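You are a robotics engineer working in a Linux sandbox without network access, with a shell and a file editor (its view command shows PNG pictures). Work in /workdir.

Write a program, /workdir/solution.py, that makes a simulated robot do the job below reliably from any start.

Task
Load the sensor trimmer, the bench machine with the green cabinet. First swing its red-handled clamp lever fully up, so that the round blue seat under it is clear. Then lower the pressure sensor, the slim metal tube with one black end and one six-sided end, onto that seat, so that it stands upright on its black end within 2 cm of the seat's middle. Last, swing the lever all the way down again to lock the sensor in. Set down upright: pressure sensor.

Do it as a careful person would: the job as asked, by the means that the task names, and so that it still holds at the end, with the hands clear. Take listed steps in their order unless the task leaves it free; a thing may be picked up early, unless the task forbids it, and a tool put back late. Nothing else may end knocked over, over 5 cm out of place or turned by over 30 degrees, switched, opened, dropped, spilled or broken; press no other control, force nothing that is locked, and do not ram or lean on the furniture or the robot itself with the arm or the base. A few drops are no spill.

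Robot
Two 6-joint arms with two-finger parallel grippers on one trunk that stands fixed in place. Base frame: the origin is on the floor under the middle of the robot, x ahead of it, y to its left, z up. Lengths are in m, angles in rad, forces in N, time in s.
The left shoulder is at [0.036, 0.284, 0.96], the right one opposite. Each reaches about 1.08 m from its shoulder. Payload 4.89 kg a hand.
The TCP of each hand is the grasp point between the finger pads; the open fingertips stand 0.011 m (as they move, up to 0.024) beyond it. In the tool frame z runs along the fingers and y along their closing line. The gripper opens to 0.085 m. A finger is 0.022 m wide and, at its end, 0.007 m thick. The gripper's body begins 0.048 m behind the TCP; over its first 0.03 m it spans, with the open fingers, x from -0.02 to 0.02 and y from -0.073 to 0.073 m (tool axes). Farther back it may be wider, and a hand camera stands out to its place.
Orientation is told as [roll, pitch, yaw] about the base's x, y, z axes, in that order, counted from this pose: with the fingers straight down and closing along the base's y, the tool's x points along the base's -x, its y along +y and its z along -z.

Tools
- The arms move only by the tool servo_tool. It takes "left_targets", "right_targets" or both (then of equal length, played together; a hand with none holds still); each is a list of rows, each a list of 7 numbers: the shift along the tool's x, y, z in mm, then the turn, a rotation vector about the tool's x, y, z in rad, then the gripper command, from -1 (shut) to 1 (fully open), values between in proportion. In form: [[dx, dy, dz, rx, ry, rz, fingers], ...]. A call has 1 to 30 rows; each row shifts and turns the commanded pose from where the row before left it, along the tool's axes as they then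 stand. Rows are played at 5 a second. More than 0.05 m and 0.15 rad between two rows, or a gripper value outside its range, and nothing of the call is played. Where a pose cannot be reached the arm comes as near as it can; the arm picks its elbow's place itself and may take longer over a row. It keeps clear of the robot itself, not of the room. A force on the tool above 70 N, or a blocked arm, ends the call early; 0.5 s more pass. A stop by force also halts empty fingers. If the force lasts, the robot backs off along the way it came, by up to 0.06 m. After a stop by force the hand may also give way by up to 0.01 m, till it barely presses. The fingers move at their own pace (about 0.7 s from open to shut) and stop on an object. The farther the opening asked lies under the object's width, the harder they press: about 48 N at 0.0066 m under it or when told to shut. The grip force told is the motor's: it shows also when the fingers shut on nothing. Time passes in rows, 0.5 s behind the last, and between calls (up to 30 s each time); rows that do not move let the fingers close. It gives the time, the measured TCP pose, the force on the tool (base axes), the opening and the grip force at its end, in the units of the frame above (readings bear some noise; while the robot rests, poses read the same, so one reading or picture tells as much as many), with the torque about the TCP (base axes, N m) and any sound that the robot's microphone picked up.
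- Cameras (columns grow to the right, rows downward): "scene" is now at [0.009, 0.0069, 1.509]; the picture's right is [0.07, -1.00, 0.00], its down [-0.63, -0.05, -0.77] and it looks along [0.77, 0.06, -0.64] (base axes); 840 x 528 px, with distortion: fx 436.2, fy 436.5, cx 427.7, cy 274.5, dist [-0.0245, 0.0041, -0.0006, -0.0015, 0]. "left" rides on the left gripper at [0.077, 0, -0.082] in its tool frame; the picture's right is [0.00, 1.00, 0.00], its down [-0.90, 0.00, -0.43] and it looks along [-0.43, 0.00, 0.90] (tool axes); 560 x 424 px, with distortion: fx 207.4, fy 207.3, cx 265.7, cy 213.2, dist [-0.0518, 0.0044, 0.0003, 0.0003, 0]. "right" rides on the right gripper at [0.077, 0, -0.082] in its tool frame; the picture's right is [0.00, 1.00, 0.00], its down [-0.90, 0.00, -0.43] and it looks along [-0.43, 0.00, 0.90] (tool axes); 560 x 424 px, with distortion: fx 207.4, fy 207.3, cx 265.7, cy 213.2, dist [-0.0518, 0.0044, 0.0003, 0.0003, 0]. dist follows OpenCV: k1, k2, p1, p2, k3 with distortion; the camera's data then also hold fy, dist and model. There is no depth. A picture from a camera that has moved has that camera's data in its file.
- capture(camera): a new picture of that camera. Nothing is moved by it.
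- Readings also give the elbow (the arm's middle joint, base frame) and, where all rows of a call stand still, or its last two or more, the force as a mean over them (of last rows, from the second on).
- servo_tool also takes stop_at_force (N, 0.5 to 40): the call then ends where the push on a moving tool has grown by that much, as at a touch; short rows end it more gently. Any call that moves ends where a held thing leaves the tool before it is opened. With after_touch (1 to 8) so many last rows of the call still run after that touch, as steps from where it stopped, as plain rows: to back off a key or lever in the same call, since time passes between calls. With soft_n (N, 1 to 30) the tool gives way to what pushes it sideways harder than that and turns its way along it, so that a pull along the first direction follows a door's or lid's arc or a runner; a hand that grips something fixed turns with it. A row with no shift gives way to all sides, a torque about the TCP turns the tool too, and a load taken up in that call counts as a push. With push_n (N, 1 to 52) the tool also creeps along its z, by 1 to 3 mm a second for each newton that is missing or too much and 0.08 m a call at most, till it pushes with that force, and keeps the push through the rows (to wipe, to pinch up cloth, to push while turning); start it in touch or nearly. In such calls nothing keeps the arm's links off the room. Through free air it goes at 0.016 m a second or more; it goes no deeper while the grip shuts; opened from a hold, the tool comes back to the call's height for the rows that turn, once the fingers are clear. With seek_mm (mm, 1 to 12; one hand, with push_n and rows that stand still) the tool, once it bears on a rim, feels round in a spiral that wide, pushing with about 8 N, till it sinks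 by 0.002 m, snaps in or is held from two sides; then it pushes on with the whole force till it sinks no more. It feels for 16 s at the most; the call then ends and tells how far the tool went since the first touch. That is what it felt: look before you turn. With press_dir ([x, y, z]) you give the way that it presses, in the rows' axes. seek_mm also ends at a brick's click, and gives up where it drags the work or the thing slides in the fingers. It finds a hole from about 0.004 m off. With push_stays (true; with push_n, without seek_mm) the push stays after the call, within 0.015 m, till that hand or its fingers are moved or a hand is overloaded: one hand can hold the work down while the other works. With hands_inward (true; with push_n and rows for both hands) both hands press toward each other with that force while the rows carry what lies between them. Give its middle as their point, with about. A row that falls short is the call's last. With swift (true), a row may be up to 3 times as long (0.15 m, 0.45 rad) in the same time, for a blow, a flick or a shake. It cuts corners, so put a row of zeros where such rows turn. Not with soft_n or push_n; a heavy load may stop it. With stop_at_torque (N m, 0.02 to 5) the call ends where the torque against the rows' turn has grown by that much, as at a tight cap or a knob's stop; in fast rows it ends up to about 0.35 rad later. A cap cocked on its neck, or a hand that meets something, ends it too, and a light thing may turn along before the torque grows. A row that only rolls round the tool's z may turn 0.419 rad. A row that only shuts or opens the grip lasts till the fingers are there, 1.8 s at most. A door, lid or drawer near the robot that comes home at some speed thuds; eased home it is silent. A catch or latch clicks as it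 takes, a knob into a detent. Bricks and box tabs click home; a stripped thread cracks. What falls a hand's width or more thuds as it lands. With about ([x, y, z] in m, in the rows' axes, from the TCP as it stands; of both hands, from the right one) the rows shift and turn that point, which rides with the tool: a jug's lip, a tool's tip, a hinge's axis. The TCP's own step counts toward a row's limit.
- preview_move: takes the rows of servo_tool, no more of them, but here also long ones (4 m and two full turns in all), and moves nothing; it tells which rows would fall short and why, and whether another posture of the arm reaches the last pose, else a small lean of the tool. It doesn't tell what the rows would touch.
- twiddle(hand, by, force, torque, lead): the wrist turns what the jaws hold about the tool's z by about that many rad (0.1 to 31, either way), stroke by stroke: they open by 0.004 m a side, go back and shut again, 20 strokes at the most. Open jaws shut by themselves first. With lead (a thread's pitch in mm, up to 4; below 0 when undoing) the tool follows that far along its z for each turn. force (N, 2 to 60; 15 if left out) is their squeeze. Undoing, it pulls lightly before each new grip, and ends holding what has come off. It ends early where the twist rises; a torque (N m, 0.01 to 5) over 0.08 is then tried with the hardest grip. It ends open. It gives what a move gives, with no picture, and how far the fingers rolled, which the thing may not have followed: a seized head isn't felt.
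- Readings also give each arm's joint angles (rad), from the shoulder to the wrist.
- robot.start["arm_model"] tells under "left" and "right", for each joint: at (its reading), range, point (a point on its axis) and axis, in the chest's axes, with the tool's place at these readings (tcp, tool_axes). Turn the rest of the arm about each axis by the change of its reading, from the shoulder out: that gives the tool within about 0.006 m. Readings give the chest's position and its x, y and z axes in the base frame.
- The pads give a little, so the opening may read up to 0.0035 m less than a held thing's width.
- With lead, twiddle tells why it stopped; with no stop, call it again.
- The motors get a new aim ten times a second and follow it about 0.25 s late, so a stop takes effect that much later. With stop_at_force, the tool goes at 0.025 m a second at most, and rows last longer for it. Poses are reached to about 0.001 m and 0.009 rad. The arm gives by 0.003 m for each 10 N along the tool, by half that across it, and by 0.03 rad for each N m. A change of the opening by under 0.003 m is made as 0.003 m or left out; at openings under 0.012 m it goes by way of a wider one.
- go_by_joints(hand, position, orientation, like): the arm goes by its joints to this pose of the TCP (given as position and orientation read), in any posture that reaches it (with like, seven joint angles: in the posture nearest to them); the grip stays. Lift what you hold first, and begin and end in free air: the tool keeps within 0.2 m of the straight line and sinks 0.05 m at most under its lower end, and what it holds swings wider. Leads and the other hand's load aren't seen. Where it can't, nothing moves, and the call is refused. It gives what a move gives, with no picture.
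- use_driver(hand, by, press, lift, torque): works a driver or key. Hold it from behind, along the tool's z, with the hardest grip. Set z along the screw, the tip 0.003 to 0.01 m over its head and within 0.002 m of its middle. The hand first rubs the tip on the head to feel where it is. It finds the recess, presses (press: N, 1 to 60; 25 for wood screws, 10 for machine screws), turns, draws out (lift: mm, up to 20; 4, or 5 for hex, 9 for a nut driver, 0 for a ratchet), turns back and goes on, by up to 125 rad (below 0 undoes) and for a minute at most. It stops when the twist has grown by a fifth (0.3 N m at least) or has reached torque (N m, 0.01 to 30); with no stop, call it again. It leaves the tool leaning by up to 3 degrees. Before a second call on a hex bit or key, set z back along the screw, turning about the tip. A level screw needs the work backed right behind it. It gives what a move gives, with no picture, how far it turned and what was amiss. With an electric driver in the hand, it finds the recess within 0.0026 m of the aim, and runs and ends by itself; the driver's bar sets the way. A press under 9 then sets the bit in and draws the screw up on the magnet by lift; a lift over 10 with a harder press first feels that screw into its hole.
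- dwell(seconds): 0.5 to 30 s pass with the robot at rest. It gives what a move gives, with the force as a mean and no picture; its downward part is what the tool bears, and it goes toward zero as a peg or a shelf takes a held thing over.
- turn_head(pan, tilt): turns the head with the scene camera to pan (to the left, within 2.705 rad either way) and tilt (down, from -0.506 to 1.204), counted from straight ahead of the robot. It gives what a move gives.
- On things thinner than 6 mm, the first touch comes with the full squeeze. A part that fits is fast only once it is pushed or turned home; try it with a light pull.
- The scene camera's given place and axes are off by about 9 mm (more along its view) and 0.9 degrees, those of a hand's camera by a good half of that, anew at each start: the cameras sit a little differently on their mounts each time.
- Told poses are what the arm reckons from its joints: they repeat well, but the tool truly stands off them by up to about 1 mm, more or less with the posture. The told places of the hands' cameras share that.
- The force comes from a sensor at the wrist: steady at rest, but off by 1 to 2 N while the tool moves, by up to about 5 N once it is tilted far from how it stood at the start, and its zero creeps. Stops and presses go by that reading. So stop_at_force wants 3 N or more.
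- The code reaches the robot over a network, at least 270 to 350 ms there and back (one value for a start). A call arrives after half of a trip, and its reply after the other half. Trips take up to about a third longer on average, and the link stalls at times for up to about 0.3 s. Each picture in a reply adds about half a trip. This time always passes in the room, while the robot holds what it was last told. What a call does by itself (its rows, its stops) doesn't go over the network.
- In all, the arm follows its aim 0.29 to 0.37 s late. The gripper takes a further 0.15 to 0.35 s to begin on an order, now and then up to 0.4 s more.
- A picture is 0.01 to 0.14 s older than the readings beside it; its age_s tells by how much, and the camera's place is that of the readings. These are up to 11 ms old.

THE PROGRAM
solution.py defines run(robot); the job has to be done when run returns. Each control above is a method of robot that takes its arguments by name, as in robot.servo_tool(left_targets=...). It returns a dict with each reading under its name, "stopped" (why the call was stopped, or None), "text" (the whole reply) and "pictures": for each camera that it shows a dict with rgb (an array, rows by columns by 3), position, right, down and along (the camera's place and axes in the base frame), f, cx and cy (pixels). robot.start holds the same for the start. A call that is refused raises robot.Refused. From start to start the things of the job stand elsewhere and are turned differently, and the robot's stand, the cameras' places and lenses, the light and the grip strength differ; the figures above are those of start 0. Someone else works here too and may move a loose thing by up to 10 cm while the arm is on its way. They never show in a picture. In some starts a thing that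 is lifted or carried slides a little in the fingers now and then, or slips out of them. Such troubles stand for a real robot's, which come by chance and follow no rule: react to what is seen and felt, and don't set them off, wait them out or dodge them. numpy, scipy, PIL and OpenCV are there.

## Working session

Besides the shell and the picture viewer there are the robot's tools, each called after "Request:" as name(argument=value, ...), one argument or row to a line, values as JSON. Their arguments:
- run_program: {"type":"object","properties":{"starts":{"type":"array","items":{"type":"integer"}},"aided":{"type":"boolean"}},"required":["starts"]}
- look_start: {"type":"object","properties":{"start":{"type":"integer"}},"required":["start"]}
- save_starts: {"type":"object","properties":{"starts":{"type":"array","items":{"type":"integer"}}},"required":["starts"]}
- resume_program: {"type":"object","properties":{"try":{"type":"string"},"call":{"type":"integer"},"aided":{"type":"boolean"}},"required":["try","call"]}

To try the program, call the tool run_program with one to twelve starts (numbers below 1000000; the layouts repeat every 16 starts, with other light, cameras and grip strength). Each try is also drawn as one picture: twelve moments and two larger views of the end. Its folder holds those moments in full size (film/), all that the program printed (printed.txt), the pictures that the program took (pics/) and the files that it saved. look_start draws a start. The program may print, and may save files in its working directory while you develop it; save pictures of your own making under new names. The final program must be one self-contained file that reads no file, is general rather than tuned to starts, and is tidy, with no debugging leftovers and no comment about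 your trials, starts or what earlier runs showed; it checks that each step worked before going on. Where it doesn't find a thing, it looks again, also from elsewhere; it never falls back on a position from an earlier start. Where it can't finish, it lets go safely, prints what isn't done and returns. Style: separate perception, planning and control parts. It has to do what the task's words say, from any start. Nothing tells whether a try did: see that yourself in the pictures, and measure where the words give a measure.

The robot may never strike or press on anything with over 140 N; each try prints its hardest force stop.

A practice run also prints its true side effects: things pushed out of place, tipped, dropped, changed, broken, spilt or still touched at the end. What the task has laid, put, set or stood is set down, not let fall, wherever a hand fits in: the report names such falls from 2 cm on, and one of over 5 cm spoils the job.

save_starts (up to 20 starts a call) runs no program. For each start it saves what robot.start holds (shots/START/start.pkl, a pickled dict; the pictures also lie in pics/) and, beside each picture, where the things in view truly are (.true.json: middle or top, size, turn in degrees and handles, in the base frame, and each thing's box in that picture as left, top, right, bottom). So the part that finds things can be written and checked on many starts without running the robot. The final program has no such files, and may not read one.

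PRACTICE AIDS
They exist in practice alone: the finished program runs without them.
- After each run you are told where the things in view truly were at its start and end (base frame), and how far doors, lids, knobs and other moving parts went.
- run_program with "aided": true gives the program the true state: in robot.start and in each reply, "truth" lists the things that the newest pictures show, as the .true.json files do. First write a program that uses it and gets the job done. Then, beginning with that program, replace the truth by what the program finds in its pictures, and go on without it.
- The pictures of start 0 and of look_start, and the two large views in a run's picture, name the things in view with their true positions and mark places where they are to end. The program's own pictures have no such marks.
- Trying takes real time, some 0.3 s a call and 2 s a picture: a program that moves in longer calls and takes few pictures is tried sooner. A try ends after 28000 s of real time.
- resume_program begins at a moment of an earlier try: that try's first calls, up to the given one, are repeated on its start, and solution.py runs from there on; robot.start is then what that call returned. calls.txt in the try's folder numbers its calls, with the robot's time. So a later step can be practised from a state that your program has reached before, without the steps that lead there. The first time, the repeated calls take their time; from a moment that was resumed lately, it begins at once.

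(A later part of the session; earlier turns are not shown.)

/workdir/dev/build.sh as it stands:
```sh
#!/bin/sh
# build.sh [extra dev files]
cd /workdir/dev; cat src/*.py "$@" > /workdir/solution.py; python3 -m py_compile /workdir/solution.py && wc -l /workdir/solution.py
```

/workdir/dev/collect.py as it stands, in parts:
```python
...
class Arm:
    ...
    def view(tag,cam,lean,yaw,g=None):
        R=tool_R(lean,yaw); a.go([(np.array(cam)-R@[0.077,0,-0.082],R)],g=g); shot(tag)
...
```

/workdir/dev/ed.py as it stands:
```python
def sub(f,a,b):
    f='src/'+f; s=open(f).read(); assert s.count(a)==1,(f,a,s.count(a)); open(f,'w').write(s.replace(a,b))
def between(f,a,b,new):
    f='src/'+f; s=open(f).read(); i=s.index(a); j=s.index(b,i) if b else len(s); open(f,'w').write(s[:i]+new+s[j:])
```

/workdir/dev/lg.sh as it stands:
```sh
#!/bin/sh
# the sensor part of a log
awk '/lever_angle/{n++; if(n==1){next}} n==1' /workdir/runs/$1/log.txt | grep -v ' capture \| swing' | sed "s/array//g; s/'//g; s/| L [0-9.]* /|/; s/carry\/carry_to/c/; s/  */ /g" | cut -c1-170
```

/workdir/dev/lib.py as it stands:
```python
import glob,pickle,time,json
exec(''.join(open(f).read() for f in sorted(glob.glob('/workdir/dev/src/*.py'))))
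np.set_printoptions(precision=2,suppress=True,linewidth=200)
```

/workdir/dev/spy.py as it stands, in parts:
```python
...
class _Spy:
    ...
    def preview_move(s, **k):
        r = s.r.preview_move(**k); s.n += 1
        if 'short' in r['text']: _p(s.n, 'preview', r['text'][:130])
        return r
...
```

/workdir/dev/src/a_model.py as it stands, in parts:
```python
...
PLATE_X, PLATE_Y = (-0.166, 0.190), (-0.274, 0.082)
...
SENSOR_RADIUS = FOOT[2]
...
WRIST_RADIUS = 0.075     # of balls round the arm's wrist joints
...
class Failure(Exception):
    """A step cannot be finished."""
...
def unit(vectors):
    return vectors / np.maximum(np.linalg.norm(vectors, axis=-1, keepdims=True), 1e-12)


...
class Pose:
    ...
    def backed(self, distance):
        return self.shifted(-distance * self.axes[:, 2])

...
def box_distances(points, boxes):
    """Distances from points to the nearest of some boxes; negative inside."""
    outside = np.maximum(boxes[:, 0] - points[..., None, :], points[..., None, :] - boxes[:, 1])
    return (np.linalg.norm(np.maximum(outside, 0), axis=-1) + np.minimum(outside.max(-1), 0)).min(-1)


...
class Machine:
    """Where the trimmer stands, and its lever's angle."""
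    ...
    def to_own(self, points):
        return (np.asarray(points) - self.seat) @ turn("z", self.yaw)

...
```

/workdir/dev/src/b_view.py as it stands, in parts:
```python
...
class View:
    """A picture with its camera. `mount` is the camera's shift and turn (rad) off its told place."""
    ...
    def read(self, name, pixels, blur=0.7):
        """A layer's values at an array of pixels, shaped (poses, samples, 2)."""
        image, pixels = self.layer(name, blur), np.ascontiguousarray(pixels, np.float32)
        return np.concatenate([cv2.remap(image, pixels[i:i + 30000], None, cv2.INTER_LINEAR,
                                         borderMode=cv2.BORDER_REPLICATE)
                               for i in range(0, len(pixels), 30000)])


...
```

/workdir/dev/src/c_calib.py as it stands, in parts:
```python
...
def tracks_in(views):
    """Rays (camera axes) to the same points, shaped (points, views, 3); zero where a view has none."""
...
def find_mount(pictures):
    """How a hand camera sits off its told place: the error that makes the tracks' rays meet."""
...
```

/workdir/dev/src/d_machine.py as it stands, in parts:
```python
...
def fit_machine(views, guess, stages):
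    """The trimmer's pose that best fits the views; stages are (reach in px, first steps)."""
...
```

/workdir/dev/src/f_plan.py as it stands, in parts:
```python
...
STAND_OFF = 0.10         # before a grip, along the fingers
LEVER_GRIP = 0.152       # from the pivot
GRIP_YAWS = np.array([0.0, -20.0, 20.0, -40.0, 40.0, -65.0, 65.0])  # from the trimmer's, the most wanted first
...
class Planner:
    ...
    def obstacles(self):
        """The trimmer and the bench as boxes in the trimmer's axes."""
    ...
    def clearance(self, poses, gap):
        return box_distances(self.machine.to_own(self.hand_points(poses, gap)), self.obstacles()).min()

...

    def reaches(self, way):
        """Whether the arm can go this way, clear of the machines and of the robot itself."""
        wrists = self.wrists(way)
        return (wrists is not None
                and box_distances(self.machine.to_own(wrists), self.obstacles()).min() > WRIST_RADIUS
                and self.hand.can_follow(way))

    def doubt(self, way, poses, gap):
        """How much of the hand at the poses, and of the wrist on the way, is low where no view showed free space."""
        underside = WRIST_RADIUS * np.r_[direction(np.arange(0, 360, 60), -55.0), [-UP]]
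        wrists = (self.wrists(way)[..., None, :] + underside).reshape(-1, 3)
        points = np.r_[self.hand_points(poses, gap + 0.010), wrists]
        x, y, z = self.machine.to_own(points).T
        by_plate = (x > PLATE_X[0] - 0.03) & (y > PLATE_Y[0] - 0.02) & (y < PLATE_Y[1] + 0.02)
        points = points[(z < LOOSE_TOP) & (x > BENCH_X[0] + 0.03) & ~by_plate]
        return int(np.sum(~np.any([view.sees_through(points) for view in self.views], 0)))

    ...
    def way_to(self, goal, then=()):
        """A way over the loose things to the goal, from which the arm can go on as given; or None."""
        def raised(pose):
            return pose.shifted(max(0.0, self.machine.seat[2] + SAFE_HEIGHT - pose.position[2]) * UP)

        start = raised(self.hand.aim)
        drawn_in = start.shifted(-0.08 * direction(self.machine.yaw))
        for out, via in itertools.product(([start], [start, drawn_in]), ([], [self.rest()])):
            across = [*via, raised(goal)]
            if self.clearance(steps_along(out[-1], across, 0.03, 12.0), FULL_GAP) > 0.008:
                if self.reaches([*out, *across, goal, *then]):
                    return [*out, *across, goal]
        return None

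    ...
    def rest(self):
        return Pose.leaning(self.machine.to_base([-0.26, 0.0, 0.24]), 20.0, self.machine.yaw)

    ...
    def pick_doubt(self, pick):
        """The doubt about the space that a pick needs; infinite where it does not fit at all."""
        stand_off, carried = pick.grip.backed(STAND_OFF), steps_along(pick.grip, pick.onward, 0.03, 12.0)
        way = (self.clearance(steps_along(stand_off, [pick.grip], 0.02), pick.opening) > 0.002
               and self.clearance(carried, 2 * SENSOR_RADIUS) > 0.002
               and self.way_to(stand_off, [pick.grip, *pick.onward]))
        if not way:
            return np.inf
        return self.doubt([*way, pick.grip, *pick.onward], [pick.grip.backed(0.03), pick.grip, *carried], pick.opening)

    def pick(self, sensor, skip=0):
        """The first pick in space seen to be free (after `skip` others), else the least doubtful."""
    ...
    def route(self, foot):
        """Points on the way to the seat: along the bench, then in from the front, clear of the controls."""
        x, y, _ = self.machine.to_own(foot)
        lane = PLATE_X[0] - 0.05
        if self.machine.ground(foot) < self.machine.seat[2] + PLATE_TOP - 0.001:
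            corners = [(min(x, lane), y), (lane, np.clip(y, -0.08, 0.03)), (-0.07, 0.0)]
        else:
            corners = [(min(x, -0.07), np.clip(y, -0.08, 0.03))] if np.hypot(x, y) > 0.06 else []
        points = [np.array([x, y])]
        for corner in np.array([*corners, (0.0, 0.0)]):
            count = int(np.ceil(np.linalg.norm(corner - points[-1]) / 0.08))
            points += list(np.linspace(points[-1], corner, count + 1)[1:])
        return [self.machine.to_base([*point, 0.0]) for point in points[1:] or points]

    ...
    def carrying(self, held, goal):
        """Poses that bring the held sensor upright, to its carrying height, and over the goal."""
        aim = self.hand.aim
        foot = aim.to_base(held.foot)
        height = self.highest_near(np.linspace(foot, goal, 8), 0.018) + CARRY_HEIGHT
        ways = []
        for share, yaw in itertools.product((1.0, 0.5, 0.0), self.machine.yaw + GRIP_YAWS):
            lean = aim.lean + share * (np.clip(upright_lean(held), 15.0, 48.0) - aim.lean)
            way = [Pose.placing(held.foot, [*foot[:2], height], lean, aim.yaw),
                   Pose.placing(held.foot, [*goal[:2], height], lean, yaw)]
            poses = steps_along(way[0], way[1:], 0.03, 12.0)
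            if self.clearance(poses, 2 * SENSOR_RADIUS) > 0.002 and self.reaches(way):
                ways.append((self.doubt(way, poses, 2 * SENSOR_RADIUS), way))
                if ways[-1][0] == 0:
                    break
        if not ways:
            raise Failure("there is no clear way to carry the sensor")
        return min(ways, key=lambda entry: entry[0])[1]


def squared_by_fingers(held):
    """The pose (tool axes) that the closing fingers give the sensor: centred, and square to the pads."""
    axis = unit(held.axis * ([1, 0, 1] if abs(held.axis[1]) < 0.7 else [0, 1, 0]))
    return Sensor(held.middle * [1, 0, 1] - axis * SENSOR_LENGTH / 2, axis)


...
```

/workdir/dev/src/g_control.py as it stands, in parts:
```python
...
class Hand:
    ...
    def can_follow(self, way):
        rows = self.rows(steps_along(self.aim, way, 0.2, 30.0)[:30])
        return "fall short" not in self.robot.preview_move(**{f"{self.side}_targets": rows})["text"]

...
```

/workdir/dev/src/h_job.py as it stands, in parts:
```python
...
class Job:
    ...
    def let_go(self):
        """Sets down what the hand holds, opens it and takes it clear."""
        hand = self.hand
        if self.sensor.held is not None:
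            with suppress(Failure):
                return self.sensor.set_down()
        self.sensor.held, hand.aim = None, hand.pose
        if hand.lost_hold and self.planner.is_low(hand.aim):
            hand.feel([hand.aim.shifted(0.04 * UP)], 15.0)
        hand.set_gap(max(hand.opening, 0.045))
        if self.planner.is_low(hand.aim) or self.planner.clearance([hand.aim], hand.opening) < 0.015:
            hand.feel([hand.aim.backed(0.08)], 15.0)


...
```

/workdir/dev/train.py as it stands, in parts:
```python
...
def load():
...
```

View /tmp/o.png

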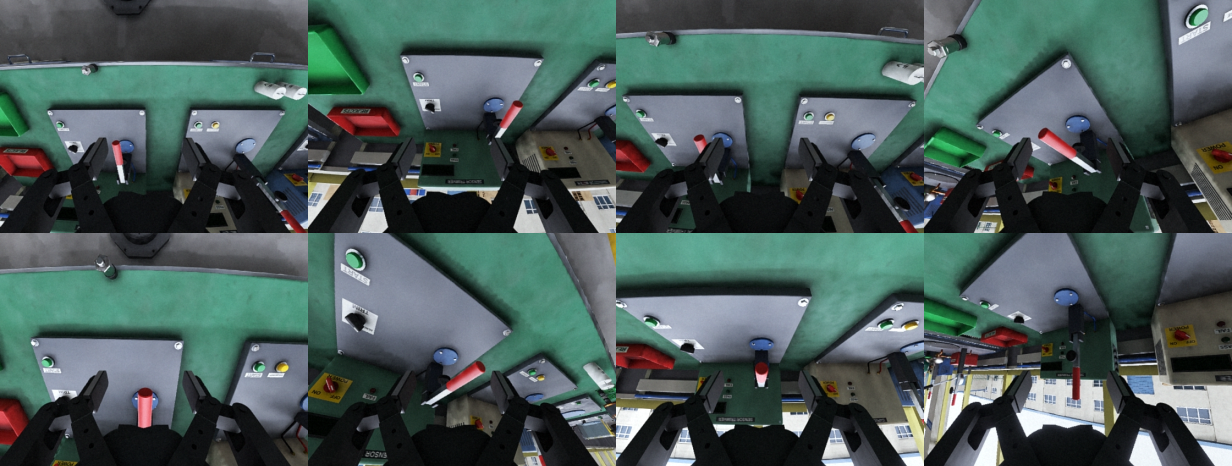

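```bash
cd /workdir/dev; cat > /tmp/b.py <<'E'
import sys,json,glob,pickle; sys.path.insert(0,'/workdir/dev')
from lib import *
import lib
np.set_printoptions(precision=1,suppress=True)
fs=sorted(glob.glob('/workdir/runs/021_start718284/pics/*_left.png'))[1:8]
P=[dict(json.load(open(f[:-3]+'json')),rgb=cv2.imread(f)[...,::-1].copy()) for f in fs]
R=pickle.load(open('/workdir/runs/022_start718284/rec.pkl','rb')); P2=[d['pic'] for d in R['D'][:7]]
ls=least_squares
def spy(f,x,**k):
    r=ls(f,x,**k); good=R['mount']/np.array([.004]*3+[.007]*3)
    c=lambda z:(np.log1p((f(z)/k['f_scale'])**2).sum()*k['f_scale']**2/2, int((np.linalg.norm(f(z)[:-6].reshape(-1,3),axis=1)<.7).sum()))
    print('  ',k['f_scale'],r.nfev,r.message[:30],r.x,'cost %.1f n %d'%c(r.x),'at good %.1f n %d'%c(good),len(f(x))//3); return r
find_mount.__globals__['least_squares']=spy
for Q in (P,P2):
    t=tracks_in([View(p) for p in Q]); print(len(t),t.any(2).sum(0)); find_mount(Q)
E
python3 /tmp/b.py
```

```text
691 [310 246 289 192 198 223 250]
   2.0 31 `ftol` termination condition i [-0.   0.1 -0.   0.   0.1  0.2] cost 12825.6 n 416 at good 12708.9 n 547 1710
   0.8 16 `ftol` termination condition i [-0.   0.1 -0.   0.   0.1  0.2] cost 3371.3 n 416 at good 3295.0 n 547 1710
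   0.3 14 `ftol` termination condition i [-0.   0.1 -0.   0.   0.1  0.2] cost 753.2 n 416 at good 723.3 n 547 1710
669 [269 271 282 209 192 238 238]
   2.0 20 `ftol` termination condition i [ 0.6  1.2 -2.5  0.9 -1.1 -0.4] cost 13833.5 n 545 at good 13892.3 n 570 1701
   0.8 19 `ftol` termination condition i [ 0.7  0.8 -2.5  0.8 -1.2 -0.3] cost 3505.1 n 569 at good 3511.1 n 570 1701
   0.3 8 `ftol` termination condition i [ 0.8  0.4 -2.6  0.3 -0.9 -0.1] cost 751.6 n 570 at good 751.6 n 570 1701
```

```bash
cd /workdir/dev; cat > /tmp/e.py <<'E'
import sys; sys.path.insert(0,'/workdir/dev')
from ed import *
between('c_calib.py','def find_mount(',None,'''def track_misses(views, tracks):
    """By how much (px) each ray misses the point where its track's rays come nearest, shaped like `tracks`."""
    seen = tracks.any(2)
    origins = np.array([view.position for view in views])
    rays = np.einsum("vij,pvj->pvi", np.array([view.axes for view in views]), tracks)
    across = (np.eye(3) - rays[..., :, None] * rays[..., None, :]) * seen[..., None, None]
    weights = np.ones(seen.shape)
    for _ in range(2):
        weighted = across * weights[..., None, None]
        points = np.linalg.solve(weighted.sum(1) + 1e-9 * np.eye(3),
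                                 np.einsum("pvij,vj->pi", weighted, origins)[..., None])[..., 0]
        sights = points[:, None] - origins
        weights = 1 / np.maximum(np.sum(sights ** 2, -1), 1e-3)
    return (unit(sights) - rays) * seen[..., None] * views[0].focal[0]


def find_mount(pictures):
    """How a hand camera sits off its told place: the error that makes the tracks' rays meet."""
    tracks = tracks_in([View(picture) for picture in pictures])
    spread = np.array([0.004] * 3 + [0.007] * 3)

    def misses(scaled, some):
        return track_misses([View(picture, scaled * spread) for picture in pictures], some)

    def residuals(scaled, some):
        return np.r_[misses(scaled, some)[some.any(2)].ravel(), 0.2 * scaled]

    scaled = np.zeros(6)
    for limit, tolerance in ((12.0, 2.0), (8.0, 2.0), (4.0, 0.8), (2.0, 0.3)):
        plausible = tracks[np.linalg.norm(misses(scaled, tracks), axis=-1).max(1) < limit]
        scaled = least_squares(residuals, scaled, loss="cauchy", f_scale=tolerance, args=(plausible,)).x
    return scaled * spread


''')
E
cp src/c_calib.py /tmp/c_old.py; python3 /tmp/e.py; nproc; cat > t_mount.py <<'E'
import sys,json,glob,pickle,re; sys.path.insert(0,'/workdir/dev')
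from lib import *
from multiprocessing import Pool
cv2.setNumThreads(1)
G=find_mount.__globals__; O=dict(G); exec(open('/tmp/c_old.py').read(),O)
SEAT={0:(.84,-.034),1:(.89,.016),2:(.84,.016),3:(.89,.066),4:(.84,.016),5:(.84,.016),6:(.89,-.034),7:(.89,.016),8:(.89,.016),9:(.84,.066),10:(.84,.066),11:(.89,.066),12:(.84,.066),13:(.89,-.034),14:(.84,.016),15:(.89,.066)}
def one(r):
    n=int(r.split('start')[1]); N=np.r_[SEAT[n%16],.85]; side='left' if N[1]>.03 else 'right'
    fs=sorted(glob.glob(r+'/pics/*_%s.png'%side))[1:8]
    if len(fs)<7 or int(fs[-1].split('/')[-1][:3])>30: return None
    P=[dict(json.load(open(f[:-3]+'json')),rgb=cv2.imread(f)[...,::-1].copy()) for f in fs]
    rng=np.random.default_rng(n); out=[]
    for k in range(3):
        Q=P
        if k:
            e=rng.normal(size=6)*([.004]*3+[.007]*3); Q=[]
            for p in P:
                v=View(p,e); Q.append(dict(p,position=v.position,right=v.axes[:,0],down=v.axes[:,1],along=v.axes[:,2]))
        for f in (O['find_mount'],find_mount):
            m=f(Q); V=[View(p,m) for p in Q]
            M,s=fit_machine(V,Machine(N+[.003,-.003,.003],1.,0.),[(3.0,[.004,.004,.004,2,0]),(1.2,[.001,.001,.001,1,0])])
            out.append(np.linalg.norm(M.seat-N)*1000)
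    return r.split('/')[-1],out
if __name__=='__main__':
    R=[x for x in Pool(4).map(one,sorted(glob.glob('/workdir/runs/01[4-9]_*')+glob.glob('/workdir/runs/02[0-2]_*'))) if x]
    E=np.array([o for _,o in R]); np.set_printoptions(precision=1,suppress=True)
    print(len(R),'median',np.median(E,0),'max',E.max(0),'n>4',(E>4).sum(0))
    for r,o in R:
        if max(o[1::2])>3.5: print(r,np.array(o))
E
time OMP_NUM_THREADS=1 timeout 570 python3 t_mount.py
```

```text
2
50 median [1.5 1.5 1.3 1.3 1.4 1.4] max [5.8 3.7 4.9 3.7 5.4 3.8] n>4 [1 0 1 0 1 0]
021_start40960 [3.6 3.7 3.8 3.7 3.9 3.8]
real	6m9.897s
user	11m1.918s
sys	0m30.116s
```

```bash
cd /workdir
python3 - <<'E'
import cv2,numpy as np,glob,json
fs=sorted(glob.glob('/workdir/runs/021_start250006/pics/*_right.png'))[9:]
print([(f.split('/')[-1][:3],[round(x*1000) for x in json.load(open(f[:-3]+'json'))['position']]) for f in fs][:20])
a=[cv2.resize(cv2.imread(f)[60:330,130:400],None,fx=0.55,fy=0.55,interpolation=cv2.INTER_AREA) for f in fs[:20]]
a+=[a[0]*0]*(20-len(a))
cv2.imwrite('/tmp/o.png',np.vstack([np.hstack(a[:10]),np.hstack(a[10:])]))
E
```

```text
[('059', [466, -282, 1018]), ('081', [456, -341, 962]), ('084', [482, -332, 921]), ('086', [508, -322, 880]), ('090', [510, -320, 900]), ('098', [549, -298, 909]), ('103', [551, -208, 910]), ('107', [565, -116, 908]), ('117', [542, -110, 1059]), ('121', [505, -116, 962]), ('124', [534, -115, 921]), ('126', [563, -116, 881]), ('129', [563, -116, 900]), ('133', [564, -115, 903]), ('142', [529, -114, 1060]), ('146', [536, -213, 997]), ('151', [563, -114, 1032]), ('153', [598, -114, 996]), ('155', [633, -114, 961]), ('160', [526, -115, 896])]
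```

View /tmp/o.png

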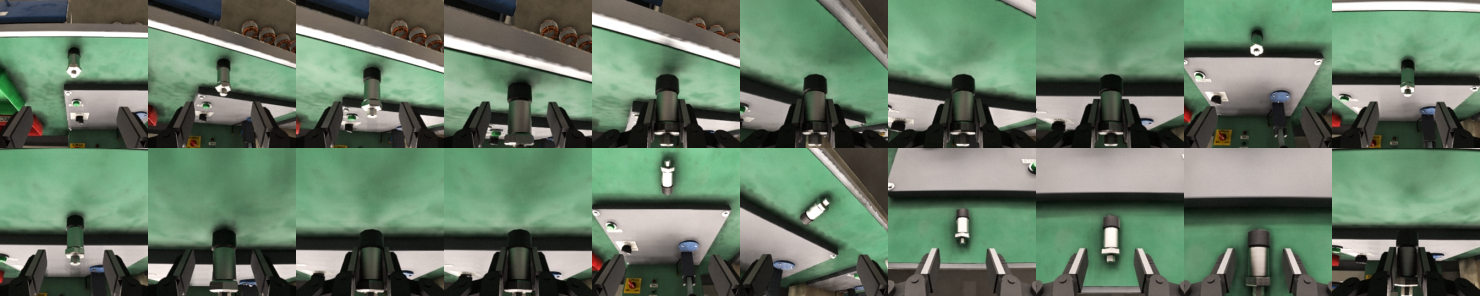

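```bash
cd /workdir/dev; cat > /tmp/e.py <<'E'
import sys; sys.path.insert(0,'/workdir/dev')
from ed import *
between('f_plan.py','    def reaches(self, way):','    def doubt(','''    def arm_fits(self, way):
        """Whether the arm reaches along this way with its wrist clear of the machines."""
        wrists = self.wrists(way)
        return wrists is not None and box_distances(self.machine.to_own(wrists), self.obstacles()).min() > WRIST_RADIUS

    def reaches(self, way):
        """Whether the arm can go this way, clear of the machines and of the robot itself."""
        return self.arm_fits(way) and self.hand.can_follow(way)

''')
sub('f_plan.py','''        """Points on the way to the seat: along the bench, then in from the front, clear of the controls."""''','''        """Points on the way to the seat: away from the bench's edge, along the plate's front, then in."""''')
sub('f_plan.py','''            corners = [(min(x, lane), y), (lane, np.clip(y, -0.08, 0.03)), (-0.07, 0.0)]
''','''            corners = [(min(x, lane), y), (lane, np.clip(y, PLATE_Y[0] - 0.04, PLATE_Y[1] + 0.08)),
                       (lane, np.clip(y, -0.08, 0.03)), (-0.07, 0.0)]
''')
between('f_plan.py','            if self.clearance(poses, 2 * SENSOR_RADIUS) > 0.002 and self.reaches(way):','def squared_by','''            if self.clearance(poses, 2 * SENSOR_RADIUS) > 0.002 and self.arm_fits(way):
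                doubt = self.doubt(way, poses, 2 * SENSOR_RADIUS)
                if doubt > 0:
                    doubtful.append((doubt, way))
                elif self.hand.can_follow(way):
                    return way
        for _, way in sorted(doubtful, key=lambda entry: entry[0]):
            if self.hand.can_follow(way):
                return way
        raise Failure("there is no clear way to carry the sensor")


''')
sub('f_plan.py','''        ways = []
''','''        doubtful = []
''')
E
python3 /tmp/e.py; awk 'length>120{print FILENAME": "FNR": "length}' src/*.py; ./build.sh spy.py
```

```text
1651 /workdir/solution.py
```

Request:
run_program(
  starts=[48,53,57,59],
  aided=true,
)

```text
start 48: the program ran to its end; ended at 211 s after 112 calls; force stops 0; side effects: none; picture: runs/024_start48/film.png
truly, at the start (base frame, m): sensor trimmer clamp lever middle [0.816, -0.034, 0.947], turned to -0.0 degrees (shut 0.0, open 88.0); pressure sensor middle [0.583, 0.172, 0.853], turned -113.0 degrees; sensor trimmer nest top [0.84, -0.034, 0.85], turned 0.0 degrees
truly, at the end (base frame, m): sensor trimmer clamp lever middle [0.816, -0.034, 0.948], turned to 0.2 degrees (shut 0.0, open 88.0); pressure sensor middle [0.843, -0.034, 0.883], turned -113.0 degrees; sensor trimmer nest top [0.84, -0.034, 0.85], turned 0.0 degrees; tray for passed parts middle [0.69, -0.57, 0.845], turned -90.0 degrees; motor capacitor middle [0.552, 0.45, 0.86], turned -90.0 degrees; motor capacitor middle [0.552, 0.38, 0.86], turned -90.0 degrees
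truly, parts that move: sensor trimmer clamp lever turns from 0 (shut) to 88 (open) degrees: -0 at the start, -0 to 88 on the way, 0.2 at the end; capacitor meter start button slides from 0 (shut) to 5 (open) mm: -0 at the start, -0 to -0 on the way, -0 at the end; capacitor meter discharge button slides from 0 (shut) to 5 (open) mm: -0 at the start, -0 to -0 on the way, -0 at the end; sensor trimmer start button slides from 0 (shut) to 5 (open) mm: -0 at the start, -0 to -0 on the way, -0 at the end; sensor trimmer trim switch turns from 0 (shut) to 90 (open) degrees: 0 at the start, 0 to 0 on the way, 0 at the end; sensor trimmer power switch turns from 0 (shut) to 90 (open) degrees: -0 at the start, -0 to -0 on the way, -0 at the end; capacitor meter power switch turns from 0 (shut) to 90 (open) degrees: -0 at the start, -0 to -0 on the way, -0 at the end; electrical bench capacitors drawer slides from 0 (shut) to 363 (open) mm: 0 at the start, 0 to 0 on the way, 0 at the end
Done: the sensor stands on the seat and the lever is down.

start 53: the program ran to its end; ended at 257 s after 177 calls; force stops 0; side effects: none; picture: runs/024_start53/film.png
truly, at the start (base frame, m): sensor trimmer clamp lever middle [0.816, 0.016, 0.947], turned to -0.0 degrees (shut 0.0, open 88.0); pressure sensor middle [0.568, -0.341, 0.853], turned 172.0 degrees; sensor trimmer nest top [0.84, 0.016, 0.85], turned 0.0 degrees; motor capacitor middle [0.59, 0.315, 0.86], turned -90.0 degrees; motor capacitor middle [0.59, 0.385, 0.86], turned -90.0 degrees
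truly, at the end (base frame, m): sensor trimmer clamp lever middle [0.816, 0.016, 0.948], turned to 0.2 degrees (shut 0.0, open 88.0); pressure sensor middle [0.842, 0.015, 0.883], turned -116.0 degrees; sensor trimmer nest top [0.84, 0.016, 0.85], turned 0.0 degrees; tray for passed parts middle [0.69, -0.52, 0.845], turned -90.0 degrees; motor capacitor middle [0.59, 0.385, 0.86], turned -90.0 degrees; motor capacitor middle [0.59, 0.315, 0.86], turned -90.0 degrees
truly, parts that move: sensor trimmer clamp lever turns from 0 (shut) to 88 (open) degrees: -0 at the start, -0 to 88 on the way, 0.2 at the end; capacitor meter start button slides from 0 (shut) to 5 (open) mm: -0 at the start, -0 to -0 on the way, -0 at the end; capacitor meter discharge button slides from 0 (shut) to 5 (open) mm: -0 at the start, -0 to -0 on the way, -0 at the end; sensor trimmer start button slides from 0 (shut) to 5 (open) mm: -0 at the start, -0 to -0 on the way, -0 at the end; sensor trimmer trim switch turns from 0 (shut) to 90 (open) degrees: 0 at the start, 0 to 0 on the way, 0 at the end; sensor trimmer power switch turns from 0 (shut) to 90 (open) degrees: -0 at the start, -0 to -0 on the way, -0 at the end; capacitor meter power switch turns from 0 (shut) to 90 (open) degrees: -0 at the start, -0 to -0 on the way, -0 at the end; electrical bench sensors drawer slides from 0 (shut) to 363 (open) mm: 0 at the start, 0 to 0 on the way, 0 at the end
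Done: the sensor stands on the seat and the lever is down.

start 57: the program ran to its end; ended at 325 s after 261 calls; force stops 0; side effects: test sensor tipped; picture: runs/024_start57/film.png
truly, at the start (base frame, m): sensor trimmer clamp lever middle [0.816, 0.066, 0.947], turned to -0.0 degrees (shut 0.0, open 88.0); pressure sensor middle [0.538, 0.193, 0.853], turned 63.0 degrees; sensor trimmer nest top [0.84, 0.066, 0.85], turned 0.0 degrees
truly, at the end (base frame, m): sensor trimmer clamp lever middle [0.897, 0.066, 1.039], turned to 88.0 degrees (shut 0.0, open 88.0); pressure sensor middle [0.741, -0.024, 0.854], turned -150.0 degrees; sensor trimmer nest top [0.84, 0.066, 0.85], turned 0.0 degrees; sensor trimmer start button middle [0.73, -0.175, 0.849], slid to -0.0 (shut 0.0, open 0.005); sensor trimmer trim switch middle [0.85, -0.16, 0.856], turned to 0.0 degrees (shut 0.0, open 90.0); sensor trimmer power switch middle [1.016, -0.165, 0.941], turned to -0.0 degrees (shut 0.0, open 90.0); capacitor meter start button middle [0.73, 0.345, 0.849], slid to -0.0 (shut 0.0, open 0.005); tray for passed parts middle [0.69, -0.47, 0.845], turned -90.0 degrees
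truly, parts that move: sensor trimmer clamp lever turns from 0 (shut) to 88 (open) degrees: -0 at the start, -0 to 88 on the way, 88 at the end; capacitor meter start button slides from 0 (shut) to 5 (open) mm: -0 at the start, -0 to -0 on the way, -0 at the end; capacitor meter discharge button slides from 0 (shut) to 5 (open) mm: -0 at the start, -0 to -0 on the way, -0 at the end; sensor trimmer start button slides from 0 (shut) to 5 (open) mm: -0 at the start, -0 to -0 on the way, -0 at the end; sensor trimmer trim switch turns from 0 (shut) to 90 (open) degrees: 0 at the start, 0 to 0 on the way, 0 at the end; sensor trimmer power switch turns from 0 (shut) to 90 (open) degrees: -0 at the start, -0 to -0 on the way, -0 at the end; capacitor meter power switch turns from 0 (shut) to 90 (open) degrees: -0 at the start, -0 to -0 on the way, -0 at the end; electrical bench sensors drawer slides from 0 (shut) to 363 (open) mm: 0 at the start, 0 to 0 on the way, 0 at the end
Stopped: the sensor is not to be found. Not done: stand the sensor on the seat; swing the lever down.

start 59: the program ran to its end; ended at 214 s after 118 calls; force stops 0; side effects: none; picture: runs/024_start59/film.png
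truly, at the start (base frame, m): sensor trimmer clamp lever middle [0.866, 0.066, 0.947], turned to -0.0 degrees (shut 0.0, open 88.0); pressure sensor middle [0.602, -0.168, 0.853], turned -24.0 degrees; sensor trimmer nest top [0.89, 0.066, 0.85], turned 0.0 degrees
truly, at the end (base frame, m): sensor trimmer clamp lever middle [0.866, 0.066, 0.947], turned to 0.0 degrees (shut 0.0, open 88.0); pressure sensor middle [0.892, 0.064, 0.883], turned -23.0 degrees; sensor trimmer nest top [0.89, 0.066, 0.85], turned 0.0 degrees; motor capacitor middle [0.64, 0.41, 0.86], turned -90.0 degrees; motor capacitor middle [0.64, 0.34, 0.86], turned -90.0 degrees
truly, parts that move: sensor trimmer clamp lever turns from 0 (shut) to 88 (open) degrees: -0 at the start, -0 to 88 on the way, 0 at the end; capacitor meter start button slides from 0 (shut) to 5 (open) mm: -0 at the start, -0 to -0 on the way, -0 at the end; capacitor meter discharge button slides from 0 (shut) to 5 (open) mm: -0 at the start, -0 to -0 on the way, -0 at the end; sensor trimmer start button slides from 0 (shut) to 5 (open) mm: -0 at the start, -0 to -0 on the way, -0 at the end; sensor trimmer trim switch turns from 0 (shut) to 90 (open) degrees: 0 at the start, 0 to 0 on the way, 0 at the end; sensor trimmer power switch turns from 0 (shut) to 90 (open) degrees: -0 at the start, -0 to -0 on the way, -0 at the end; capacitor meter power switch turns from 0 (shut) to 90 (open) degrees: -0 at the start, -0 to -0 on the way, -0 at the end; electrical bench sensors drawer slides from 0 (shut) to 363 (open) mm: 0 at the start, 0 to 0 on the way, 0 at the end
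Done: the sensor stands on the seat and the lever is down.
```

```bash
cd /workdir/dev; ./build.sh; cp ../solution.py old/solution_v3.py; for s in 48 53 57 59; do echo $s; ./lg.sh 024_start$s | grep -E '^[0-9]+ [0-9]+s (c/feel|feel|take/set_gap)|Trying' | sed 's/ F \[.*|S/ /; s/c\/feel//; s/ [0-9]* \[[^]]*\]//' | tr '\n' ';' | cut -c1-420; echo; done
```

```text
1590 /workdir/solution.py
48
54 107s take/set_gap  [-257. 206. 3.] 0;55 109s feel  [-257. 206. 23.] 0;58 114s   [-214. 161. 21.] 1;61 120s   [-215. 96. 22.] 1;64 125s   [-214. 30. 22.] 0;67 131s   [-141. 15. 44.] 1;70 137s   [-67. 0. 44.] 0;73 143s   [ 3. 0. 53.] 1;76 145s   [ 3. 0. 53.] 1;

53
113 138s take/set_gap  [-275. -357. 3.] 0;114 140s feel  [-273. -356. 23.] 0;117 146s   [-216. -315. 18.] 1;120 152s   [-217. -237. 21.] 0;123 158s   [-216. -159. 22.] 1;126 164s   [-217. -81. 22.] 1;129 169s   [-167. -54. 45.] 1;132 174s   [-118. -28. 44.] 1;135 179s   [-67. -1. 43.] 1;138 185s   [ 3. -1. 52.] 1;141 187s   [ 2. -2. 53.] 0;

57
57 110s take/set_gap  [-302. 127. 3.] 0;58 112s feel  [-308. 126. 3.] 5;61 115s   [-304. 127. 22.] 1;64 118s   [-306. 127. 23.] 2;79 139s take/set_gap  [-305. 126. 3.] 0;80 141s feel  [-306. 126. 23.] 0;83 146s   [-261. 125. 23.] 1;86 150s   [-222. 125. 3.] 0;89 153s   [-221. 125. 22.] 0;92 155s   [-223. 125. 24.] 2;107 178s take/set_gap  [-222. 126. 3.] 0;108 180s feel  [-229. 126. 10.] 19;111 183s   [-215. 125. 22.

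59
54 102s take/set_gap  [-288. -235. 3.] 0;55 104s feel  [-284. -235. 8.] 2;58 109s   [-215. -235. 23.] 0;61 115s   [-217. -158. 24.] 0;64 120s   [-217. -82. 24.] 1;67 126s   [-167. -54. 46.] 1;70 130s   [-117. -28. 45.] 0;73 135s   [-69. -2. 46.] 1;76 141s   [ 3. -2. 52.] 1;79 143s   [ 2. -2. 52.] 1;
```

```bash
cd /workdir/dev; ./lg.sh 024_start57 | sed 's/ F \[[^]]*\]//; s/, err, /,e/; s/find_sensor\/inspect/insp/; s/): the force on.*|S/ TOUCH |S/; s/score //; s/ [0-9.]*s$//' | awk '/take\/set_gap/{n++} n>=3' | grep -v "fit_resting" | cut -c1-105 | head -64
```

```text
107 178s take/set_gap 1 [618.5 191.8 855.2] gap 24.0 |S [-222. 126. 3.] 0
108 180s feel 5 [619.1 191.8 874.8] gap 23.7 |S [-229. 126. 10.] 19
 fit_held (6.89, grip at 45.0, lean 18.3, tilt 16.5,e([ 0.2, 1.1, -0.1]))
111 183s c/feel 5 [637.3 190.2 883.6] gap 23.7 |S [-215. 125. 22.] 2
 fit_held (6.46, grip at 45.3, lean 18.3, tilt 0.3,e([ 0.4, 1.4, -0.6]))
114 187s c/feel 11 [636.9 143.8 883.9] gap 23.7 |S [-216. 78. 23.] 2
 fit_held (6.12, grip at 46.6, lean 20.3, tilt 2.2,e([ 2. , 1. , -2.3]))
117 191s c/feel 11 [634.6 96.4 885.4] gap 23.7 |S [-218. 30. 24.] 4
 fit_held (6.01, grip at 49.0, lean 22.8, tilt 2.9,e([ 4.6, 1.5, -4.2]))
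120 197s c/feel 20 [704.3 80.3 908.2] gap 23.7 |S [-147. 14. 46.] 7
 fit_held (6.82, grip at 41.3, lean 12.8, tilt 10.1,e([-2.9, 1.2, 1.2]))
123 203s c/feel 18 [784.5 65.2 901.6] gap 23.7 |S [-69. -1. 41.] 1
 fit_held (6.90, grip at 45.4, lean 17.8, tilt 2.9,e([ 1. , 1.1, -1.2]))
Trying again: there is no clear way to carry the sensor.
125 206s let_go/set_down/feel 9 [784.6 65. 885.8] gap 23.7 : the force on the tool changed by as much as 
126 208s let_go/set_down/set_gap 1 [784.6 65. 885.8] gap 51.8 |S [-69. -1. 25.] 0
127 210s let_go/set_down/go 6 [763.9 65.3 962.9] gap 51.8 |S [-69. -1. 25.] 0
129 213s insp/go 5 [730.6 66.8 999.1] gap 85.1 |S [-69. -1. 25.] 0
 find_sensor (up, 7.4,e([-0.8, 1.4, -0.9]))
 borne_out (up, 7.4,e([-0.8, 1.4, -0.9]))
133 217s take/go 4 [713. 66.9 958.5] gap 60.2 |S [-69. -1. 25.] 0
135 221s take/feel 11 [741.8 66.3 917.1] gap 60.2 |S [-69. -1. 25.] 0
137 224s take/feel 11 [771.6 66. 875.6] gap 60.2 |S [-69. -1. 25.] 0
139 227s take/set_gap 1 [771.6 66. 875.8] gap 24.0 |S [-70. 0. 25.] 0
140 229s feel 5 [771. 65.8 895.6] gap 24.0 |S [-70. 0. 45.] 0
 fit_held (7.37, grip at 34.7, lean 34.5, tilt 0.5,e([-1.1, 0.6, -1.1]))
143 234s c/feel 17 [840.3 65.8 902.9] gap 24.0 |S [-29. 0. 33.] 32
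 fit_held (4.66, grip at 63.9, lean 61.0, tilt 26.8,e([ 3. , 0.9, -1.4]))
Trying again: there is no clear way to carry the sensor.
145 237s let_go/set_down/feel 4 [841.2 65.9 893.5] gap 24.0 |S [-31. 0. 26.] 39
 fit_held (4.54, grip at 67.1, lean 70.5, tilt 36.3,e([ 0. , 1.3, -0.1]))
147 239s let_go/set_down/feel 4 [841.2 66.1 892.4] gap 24.0 : the force on the tool changed by as much as
148 241s let_go/set_down/set_gap 1 [841.4 65.7 893.2] gap 52.5 |S [-25. 1. 12.] 90
149 243s let_go/set_down/go 6 [796.3 65.7 958.5] gap 52.5 |S [-25. 1. 12.] 90
151 246s insp/go 4 [768.3 66.8 999.8] gap 85.1 |S [-25. 1. 12.] 90
 find_sensor (lying -4, 9.4,e([-1.2, 1.1, -0.9]))
 borne_out (lying -4, 9.4,e([-1.2, 1.1, -0.9]))
154 252s insp/go 9 [783.7 39.5 986.7] gap 85.1 |S [-25. 1. 12.] 90
 find_sensor (lying -4, 10.0,e([-1.1, 0.6, -0.9]))
 borne_out (lying -4, 9.7,e([-1.1, 0.6, -0.9]))
 borne_out (lying -4, 9.7,e([-1.1, 0.6, -0.9]))
161 260s take/go 10 [778.6 69. 972.9] gap 41.9 |S [-25. 1. 12.] 90
163 264s take/feel 10 [794.1 70.4 925.7] gap 41.9 |S [-25. 1. 12.] 90
165 267s take/feel 11 [810.6 68.5 877.8] gap 41.9 |S [-25. 1. 12.] 90
167 269s take/set_gap 1 [810.7 68.7 877.7] gap 24.0 |S [-25. 2. 12.] 90
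168 276s feel 30 [746. -23.9 907.5] gap 24.0 |S [-95. -87. 42.] 90
169 278s feel 1 [743. -27.7 907.1] gap 24.0 |S [-99. -91. 41.] 90
170 282s set_down/feel 16 [742.8 -27.2 870. ] gap 24.0  TOUCH |S [-99. -90. 4.] 90
171 284s set_down/set_gap 1 [742.8 -27.2 870. ] gap 51.8 |S [-99. -90. 4.] 90
172 285s set_down/go 6 [748.9 -40.1 915.3] gap 51.8 |S [-99. -90. 4.] 90
173 286s set_down/go 3 [748.9 -39.9 918.2] gap 51.8 |S [-99. -90. 4.] 90
Trying again: the arm falls short.
174 288s let_go/set_gap 1 [748.9 -39.8 918.2] gap 51.8 |S [-99. -90. 4.] 90
175 289s let_go/feel 16 [748.4 -40.4 923.1] gap 51.8 |S [-99. -90. 4.] 90
176 preview left hand would fall short: row 1 (row 1: joint 3 at its end (1 is at the shoulder); short by
177 preview left hand would fall short: row 1 (row 1: joint 3 at its end (1 is at the shoulder); short by
178 preview left hand would fall short: row 1 (row 1: joint 3 at its end (1 is at the shoulder); short by
179 preview left hand would fall short: row 1 (row 1: joint 3 at its end (1 is at the shoulder); short by
180 preview left hand would fall short: row 1 (row 1: joint 3 at its end (1 is at the shoulder); short by
181 preview left hand would fall short: row 1 (row 1: joint 3 at its end (1 is at the shoulder); short by
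182 preview left hand would fall short: row 1 (row 1: joint 3 at its end (1 is at the shoulder); short by
183 preview left hand would fall short: row 1 (row 1: joint 3 at its end (1 is at the shoulder); short by
184 preview left hand would fall short: row 1 (row 1: joint 3 at its end (1 is at the shoulder); short by
185 preview left hand would fall short: row 1 (row 1: joint 3 at its end (1 is at the shoulder); short by
```

```bash
cd /workdir; cat > solution.py <<'E'
def run(robot):
    r=robot.start
    print(r['left_joint angles'],r['left_orientation'],r['left_position'],r.get('arm_model',{}).get('left',{}).get('range'))
    for rows in ([[0,0,-20,0,0,0,0.2]],[[0,0,20,0,0,0,0.2]]): print(robot.preview_move(left_targets=rows)['text'][:330])
E
python3 -c "
import pickle; s=pickle.load(open('/workdir/shots/0/start.pkl','rb')); print(s['arm_model']['left']['range'])"
```

```text
[[-2.96706, 2.96706], [-1.65806, 1.95477], [0.0, 0.0], [0.03491, 2.86234], [-1.15192, 4.76475], [-2.96706, 2.96706], [-3.05433, 3.05433]]
```

Request:
resume_program(
  try="024_start57",
  call=175,
)

```text
start 57: the program ran to its end; ended at 290 s after 2 calls; force stops 0; side effects: test sensor tipped; picture: runs/025_start57/film.png
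truly, at the start (base frame, m): sensor trimmer clamp lever middle [0.816, 0.066, 0.947], turned to -0.0 degrees (shut 0.0, open 88.0); pressure sensor middle [0.538, 0.193, 0.853], turned 63.0 degrees; sensor trimmer nest top [0.84, 0.066, 0.85], turned 0.0 degrees
truly, at the end (base frame, m): sensor trimmer clamp lever middle [0.897, 0.066, 1.039], turned to 88.0 degrees (shut 0.0, open 88.0); pressure sensor middle [0.741, -0.024, 0.854], turned -150.0 degrees; sensor trimmer nest top [0.84, 0.066, 0.85], turned 0.0 degrees; sensor trimmer start button middle [0.73, -0.175, 0.849], slid to -0.0 (shut 0.0, open 0.005); sensor trimmer trim switch middle [0.85, -0.16, 0.856], turned to 0.0 degrees (shut 0.0, open 90.0); sensor trimmer power switch middle [1.016, -0.165, 0.941], turned to -0.0 degrees (shut 0.0, open 90.0); capacitor meter start button middle [0.73, 0.345, 0.849], slid to -0.0 (shut 0.0, open 0.005); tray for passed parts middle [0.69, -0.47, 0.845], turned -90.0 degrees
truly, parts that move: sensor trimmer clamp lever turns from 0 (shut) to 88 (open) degrees: -0 at the start, -0 to 88 on the way, 88 at the end; capacitor meter start button slides from 0 (shut) to 5 (open) mm: -0 at the start, -0 to -0 on the way, -0 at the end; capacitor meter discharge button slides from 0 (shut) to 5 (open) mm: -0 at the start, -0 to -0 on the way, -0 at the end; sensor trimmer start button slides from 0 (shut) to 5 (open) mm: -0 at the start, -0 to -0 on the way, -0 at the end; sensor trimmer trim switch turns from 0 (shut) to 90 (open) degrees: 0 at the start, 0 to 0 on the way, 0 at the end; sensor trimmer power switch turns from 0 (shut) to 90 (open) degrees: -0 at the start, -0 to -0 on the way, -0 at the end; capacitor meter power switch turns from 0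 (shut) to 90 (open) degrees: -0 at the start, -0 to -0 on the way, -0 at the end; electrical bench sensors drawer slides from 0 (shut) to 363 (open) mm: 0 at the start, 0 to 0 on the way, 0 at the end
[0.475, 1.271, 0.0, 0.061, 1.073, 1.735, 2.585] [0.0, -0.304, 2.089] [0.7482, -0.0404, 0.9231] [[-2.96706, 2.96706], [-1.65806, 1.95477], [0.0, 0.0], [0.03491, 2.86234], [-1.15192, 4.76475], [-2.96706, 2.96706], [-3.05433, 3.05433]]
left hand would fall short: row 1 (row 1: joint 3 at its end (1 is at the shoulder); short by 0.016 m and 0.0 rad; no clear posture reaches the last pose from here; it does with the tool turned by [0.244, -0.436, -0.157] rad about the base axes)
every row is in reach
```

```bash
cd /workdir/dev; ./build.sh; cat t_cover.py | head -40
```

```text
1590 /workdir/solution.py
exec(open('lib.py').read()); exec(open('data.py').read())
import sys
start=pickle.load(open(sorted(glob.glob('../shots/*/start.pkl'))[0],'rb'))
class Fake:
    def __init__(s): s.start=dict(start)
    def preview_move(s,**k): return dict(text='ok')
def setup(run):
    R=pickle.load(open('../runs/%s/rec.pkl'%run,'rb')); side=R['D'][0]['hand']; m=Machine(R['seat'],R['yaw'],88.)
    V=[View(d['pic'],R['mount']).hide_fingers(Pose(*d['tool']),d['gap']) for d in R['D'][:7]]
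    H=Hand(Fake(),side); P=Planner(H,m,V); j=H.joints; a=H.arm
    for pose in steps_along(H.aim,[P.rest()]):
        for _ in range(10):
            t,J,_w=a.forward(j); e=np.r_[pose.position-t.position,Rotation.from_matrix(pose.axes@t.axes.T).as_rotvec()]; j=np.clip(j+np.linalg.pinv(J)@e,a.low,a.high)
    H.reply[side+'_joint angles']=j; H.aim=P.rest(); return H,P,m
if __name__=='__main__':
  for run in sys.argv[1:]:
    H,P,m=setup(run); t=time.time(); pl=list(P.raising_places()); print(run,H.side,m.seat,'places',[round(heading_of(p.axis)) for p in pl],'%.1fs'%(time.time()-t)); P.raising_places=lambda: pl
    for x,y in ((0,0),(0.008,0.015),(-0.007,0.053),(0.02,-0.055),(-0.055,0),(-0.185,0),(-0.25,-0.15),(0,0.12),(0.07,-0.1)):
        out=''
        for h in range(-180,180,30):
            mid=m.to_base([x,y,0]); mid[2]=m.ground(mid)+0.012; ax=direction(h); s=Sensor(mid-0.033*ax,ax)
            ends=m.to_own(np.array([s.at(a) for a in (0,0.02,0.04,0.066)]))
            if box_distances(ends,FIXTURES[2:4]).min()<0.008 or max(m.ground(s.at(0.005)),m.ground(s.at(0.052)))>m.ground(mid): out+=' . '; continue
            try: p=P.pick(s); out+=' '+('R' if p.upright else 'E' if p.opening>0.08 else 'T')+('?' if P.pick_doubt(p) else ' ')
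            except Failure: out+=' - '
        print('%6.3f %6.3f'%(x,y),out,flush=True)
```

```bash
cd /workdir/dev; (timeout 280 python3 t_cover.py 024_start57 > /tmp/cov_old.txt 2>&1 &) ; sleep 5; cat > /tmp/e.py <<'E'
import sys; sys.path.insert(0,'/workdir/dev')
from ed import *
sub('f_plan.py','''LEVER_GRIP = 0.152 ''','''RETREAT = 0.08           # after letting go, along the fingers
LEVER_GRIP = 0.152 ''')
sub('f_plan.py','''itertools.product(([start], [start, drawn_in]), ([], [self.rest()])):''','''itertools.product(([start], [start, drawn_in], [drawn_in]), ([], [self.rest()])):''')
sub('f_plan.py','''self.way_to(stand_off, [pick.grip, *pick.onward]))''','''self.way_to(stand_off, [pick.grip, *pick.onward, pick.onward[-1].backed(RETREAT)]))''')
for f in ('g_control.py','h_job.py'):
    s=open('src/'+f).read(); open('src/'+f,'w').write(s.replace('backed(0.08)','backed(RETREAT)'))
E
python3 /tmp/e.py; awk 'length>120{print FILENAME": "FNR": "length}' src/*.py; timeout 280 python3 t_cover.py 024_start57 > /tmp/cov_new.txt 2>&1; sleep 5; paste /tmp/cov_old.txt /tmp/cov_new.txt | cut -c1-130
```

```text
024_start57 left [0.84 0.07 0.85] places [120, -120, 90] 1.2s	024_start57 left [0.84 0.07 0.85] places [120, -120, 90] 1.4s
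 0.000  0.000  T  T  T  E  E  T  T  T  E  E  T  T 	 0.000  0.000  T  T  T  E  E  T  T  T  E  E  T  T 
 0.008  0.015  .  T  E  E  E  .  .  E  E  T  T  . 	 0.008  0.015  .  T  E  E  E  .  .  E  E  T  T  . 
-0.007  0.053  E  E  T  .  .  T  E  E  .  .  .  T 	-0.007  0.053  E  E  -  .  .  T  E  E  .  .  .  T 
 0.020 -0.055  -  T  -  .  .  -  -  T  -  -  -  - 	 0.020 -0.055  -  T  -  .  .  -  -  T  -  -  -  - 
-0.055  0.000  .  .  E  E  E  T  .  T  E  E  E  . 	-0.055  0.000  .  .  E  E  E  T  .  E  E  E  E  . 
-0.185  0.000  .  .  -  E  -  T  T  T  -  E  -  . 	-0.185  0.000  .  .  -  E  -  T  T  T  -  E  -  . 
-0.250 -0.150  R  R  R  T  T  T  T  T  R  R  R  T 	-0.250 -0.150  R  R  R  T  T  T  T  T  R  R  R  T 
 0.000  0.120  T  T  T  T  T  T  T  T  T  T  T  T 	 0.000  0.120  T  T  T  T  T  T  T  T  T  T  T  T 
 0.070 -0.100  T  T  -  -  E  -  T  T  -  -  E  - 	 0.070 -0.100  T  T  -  -  E  -  T  -  -  -  E  - 
```

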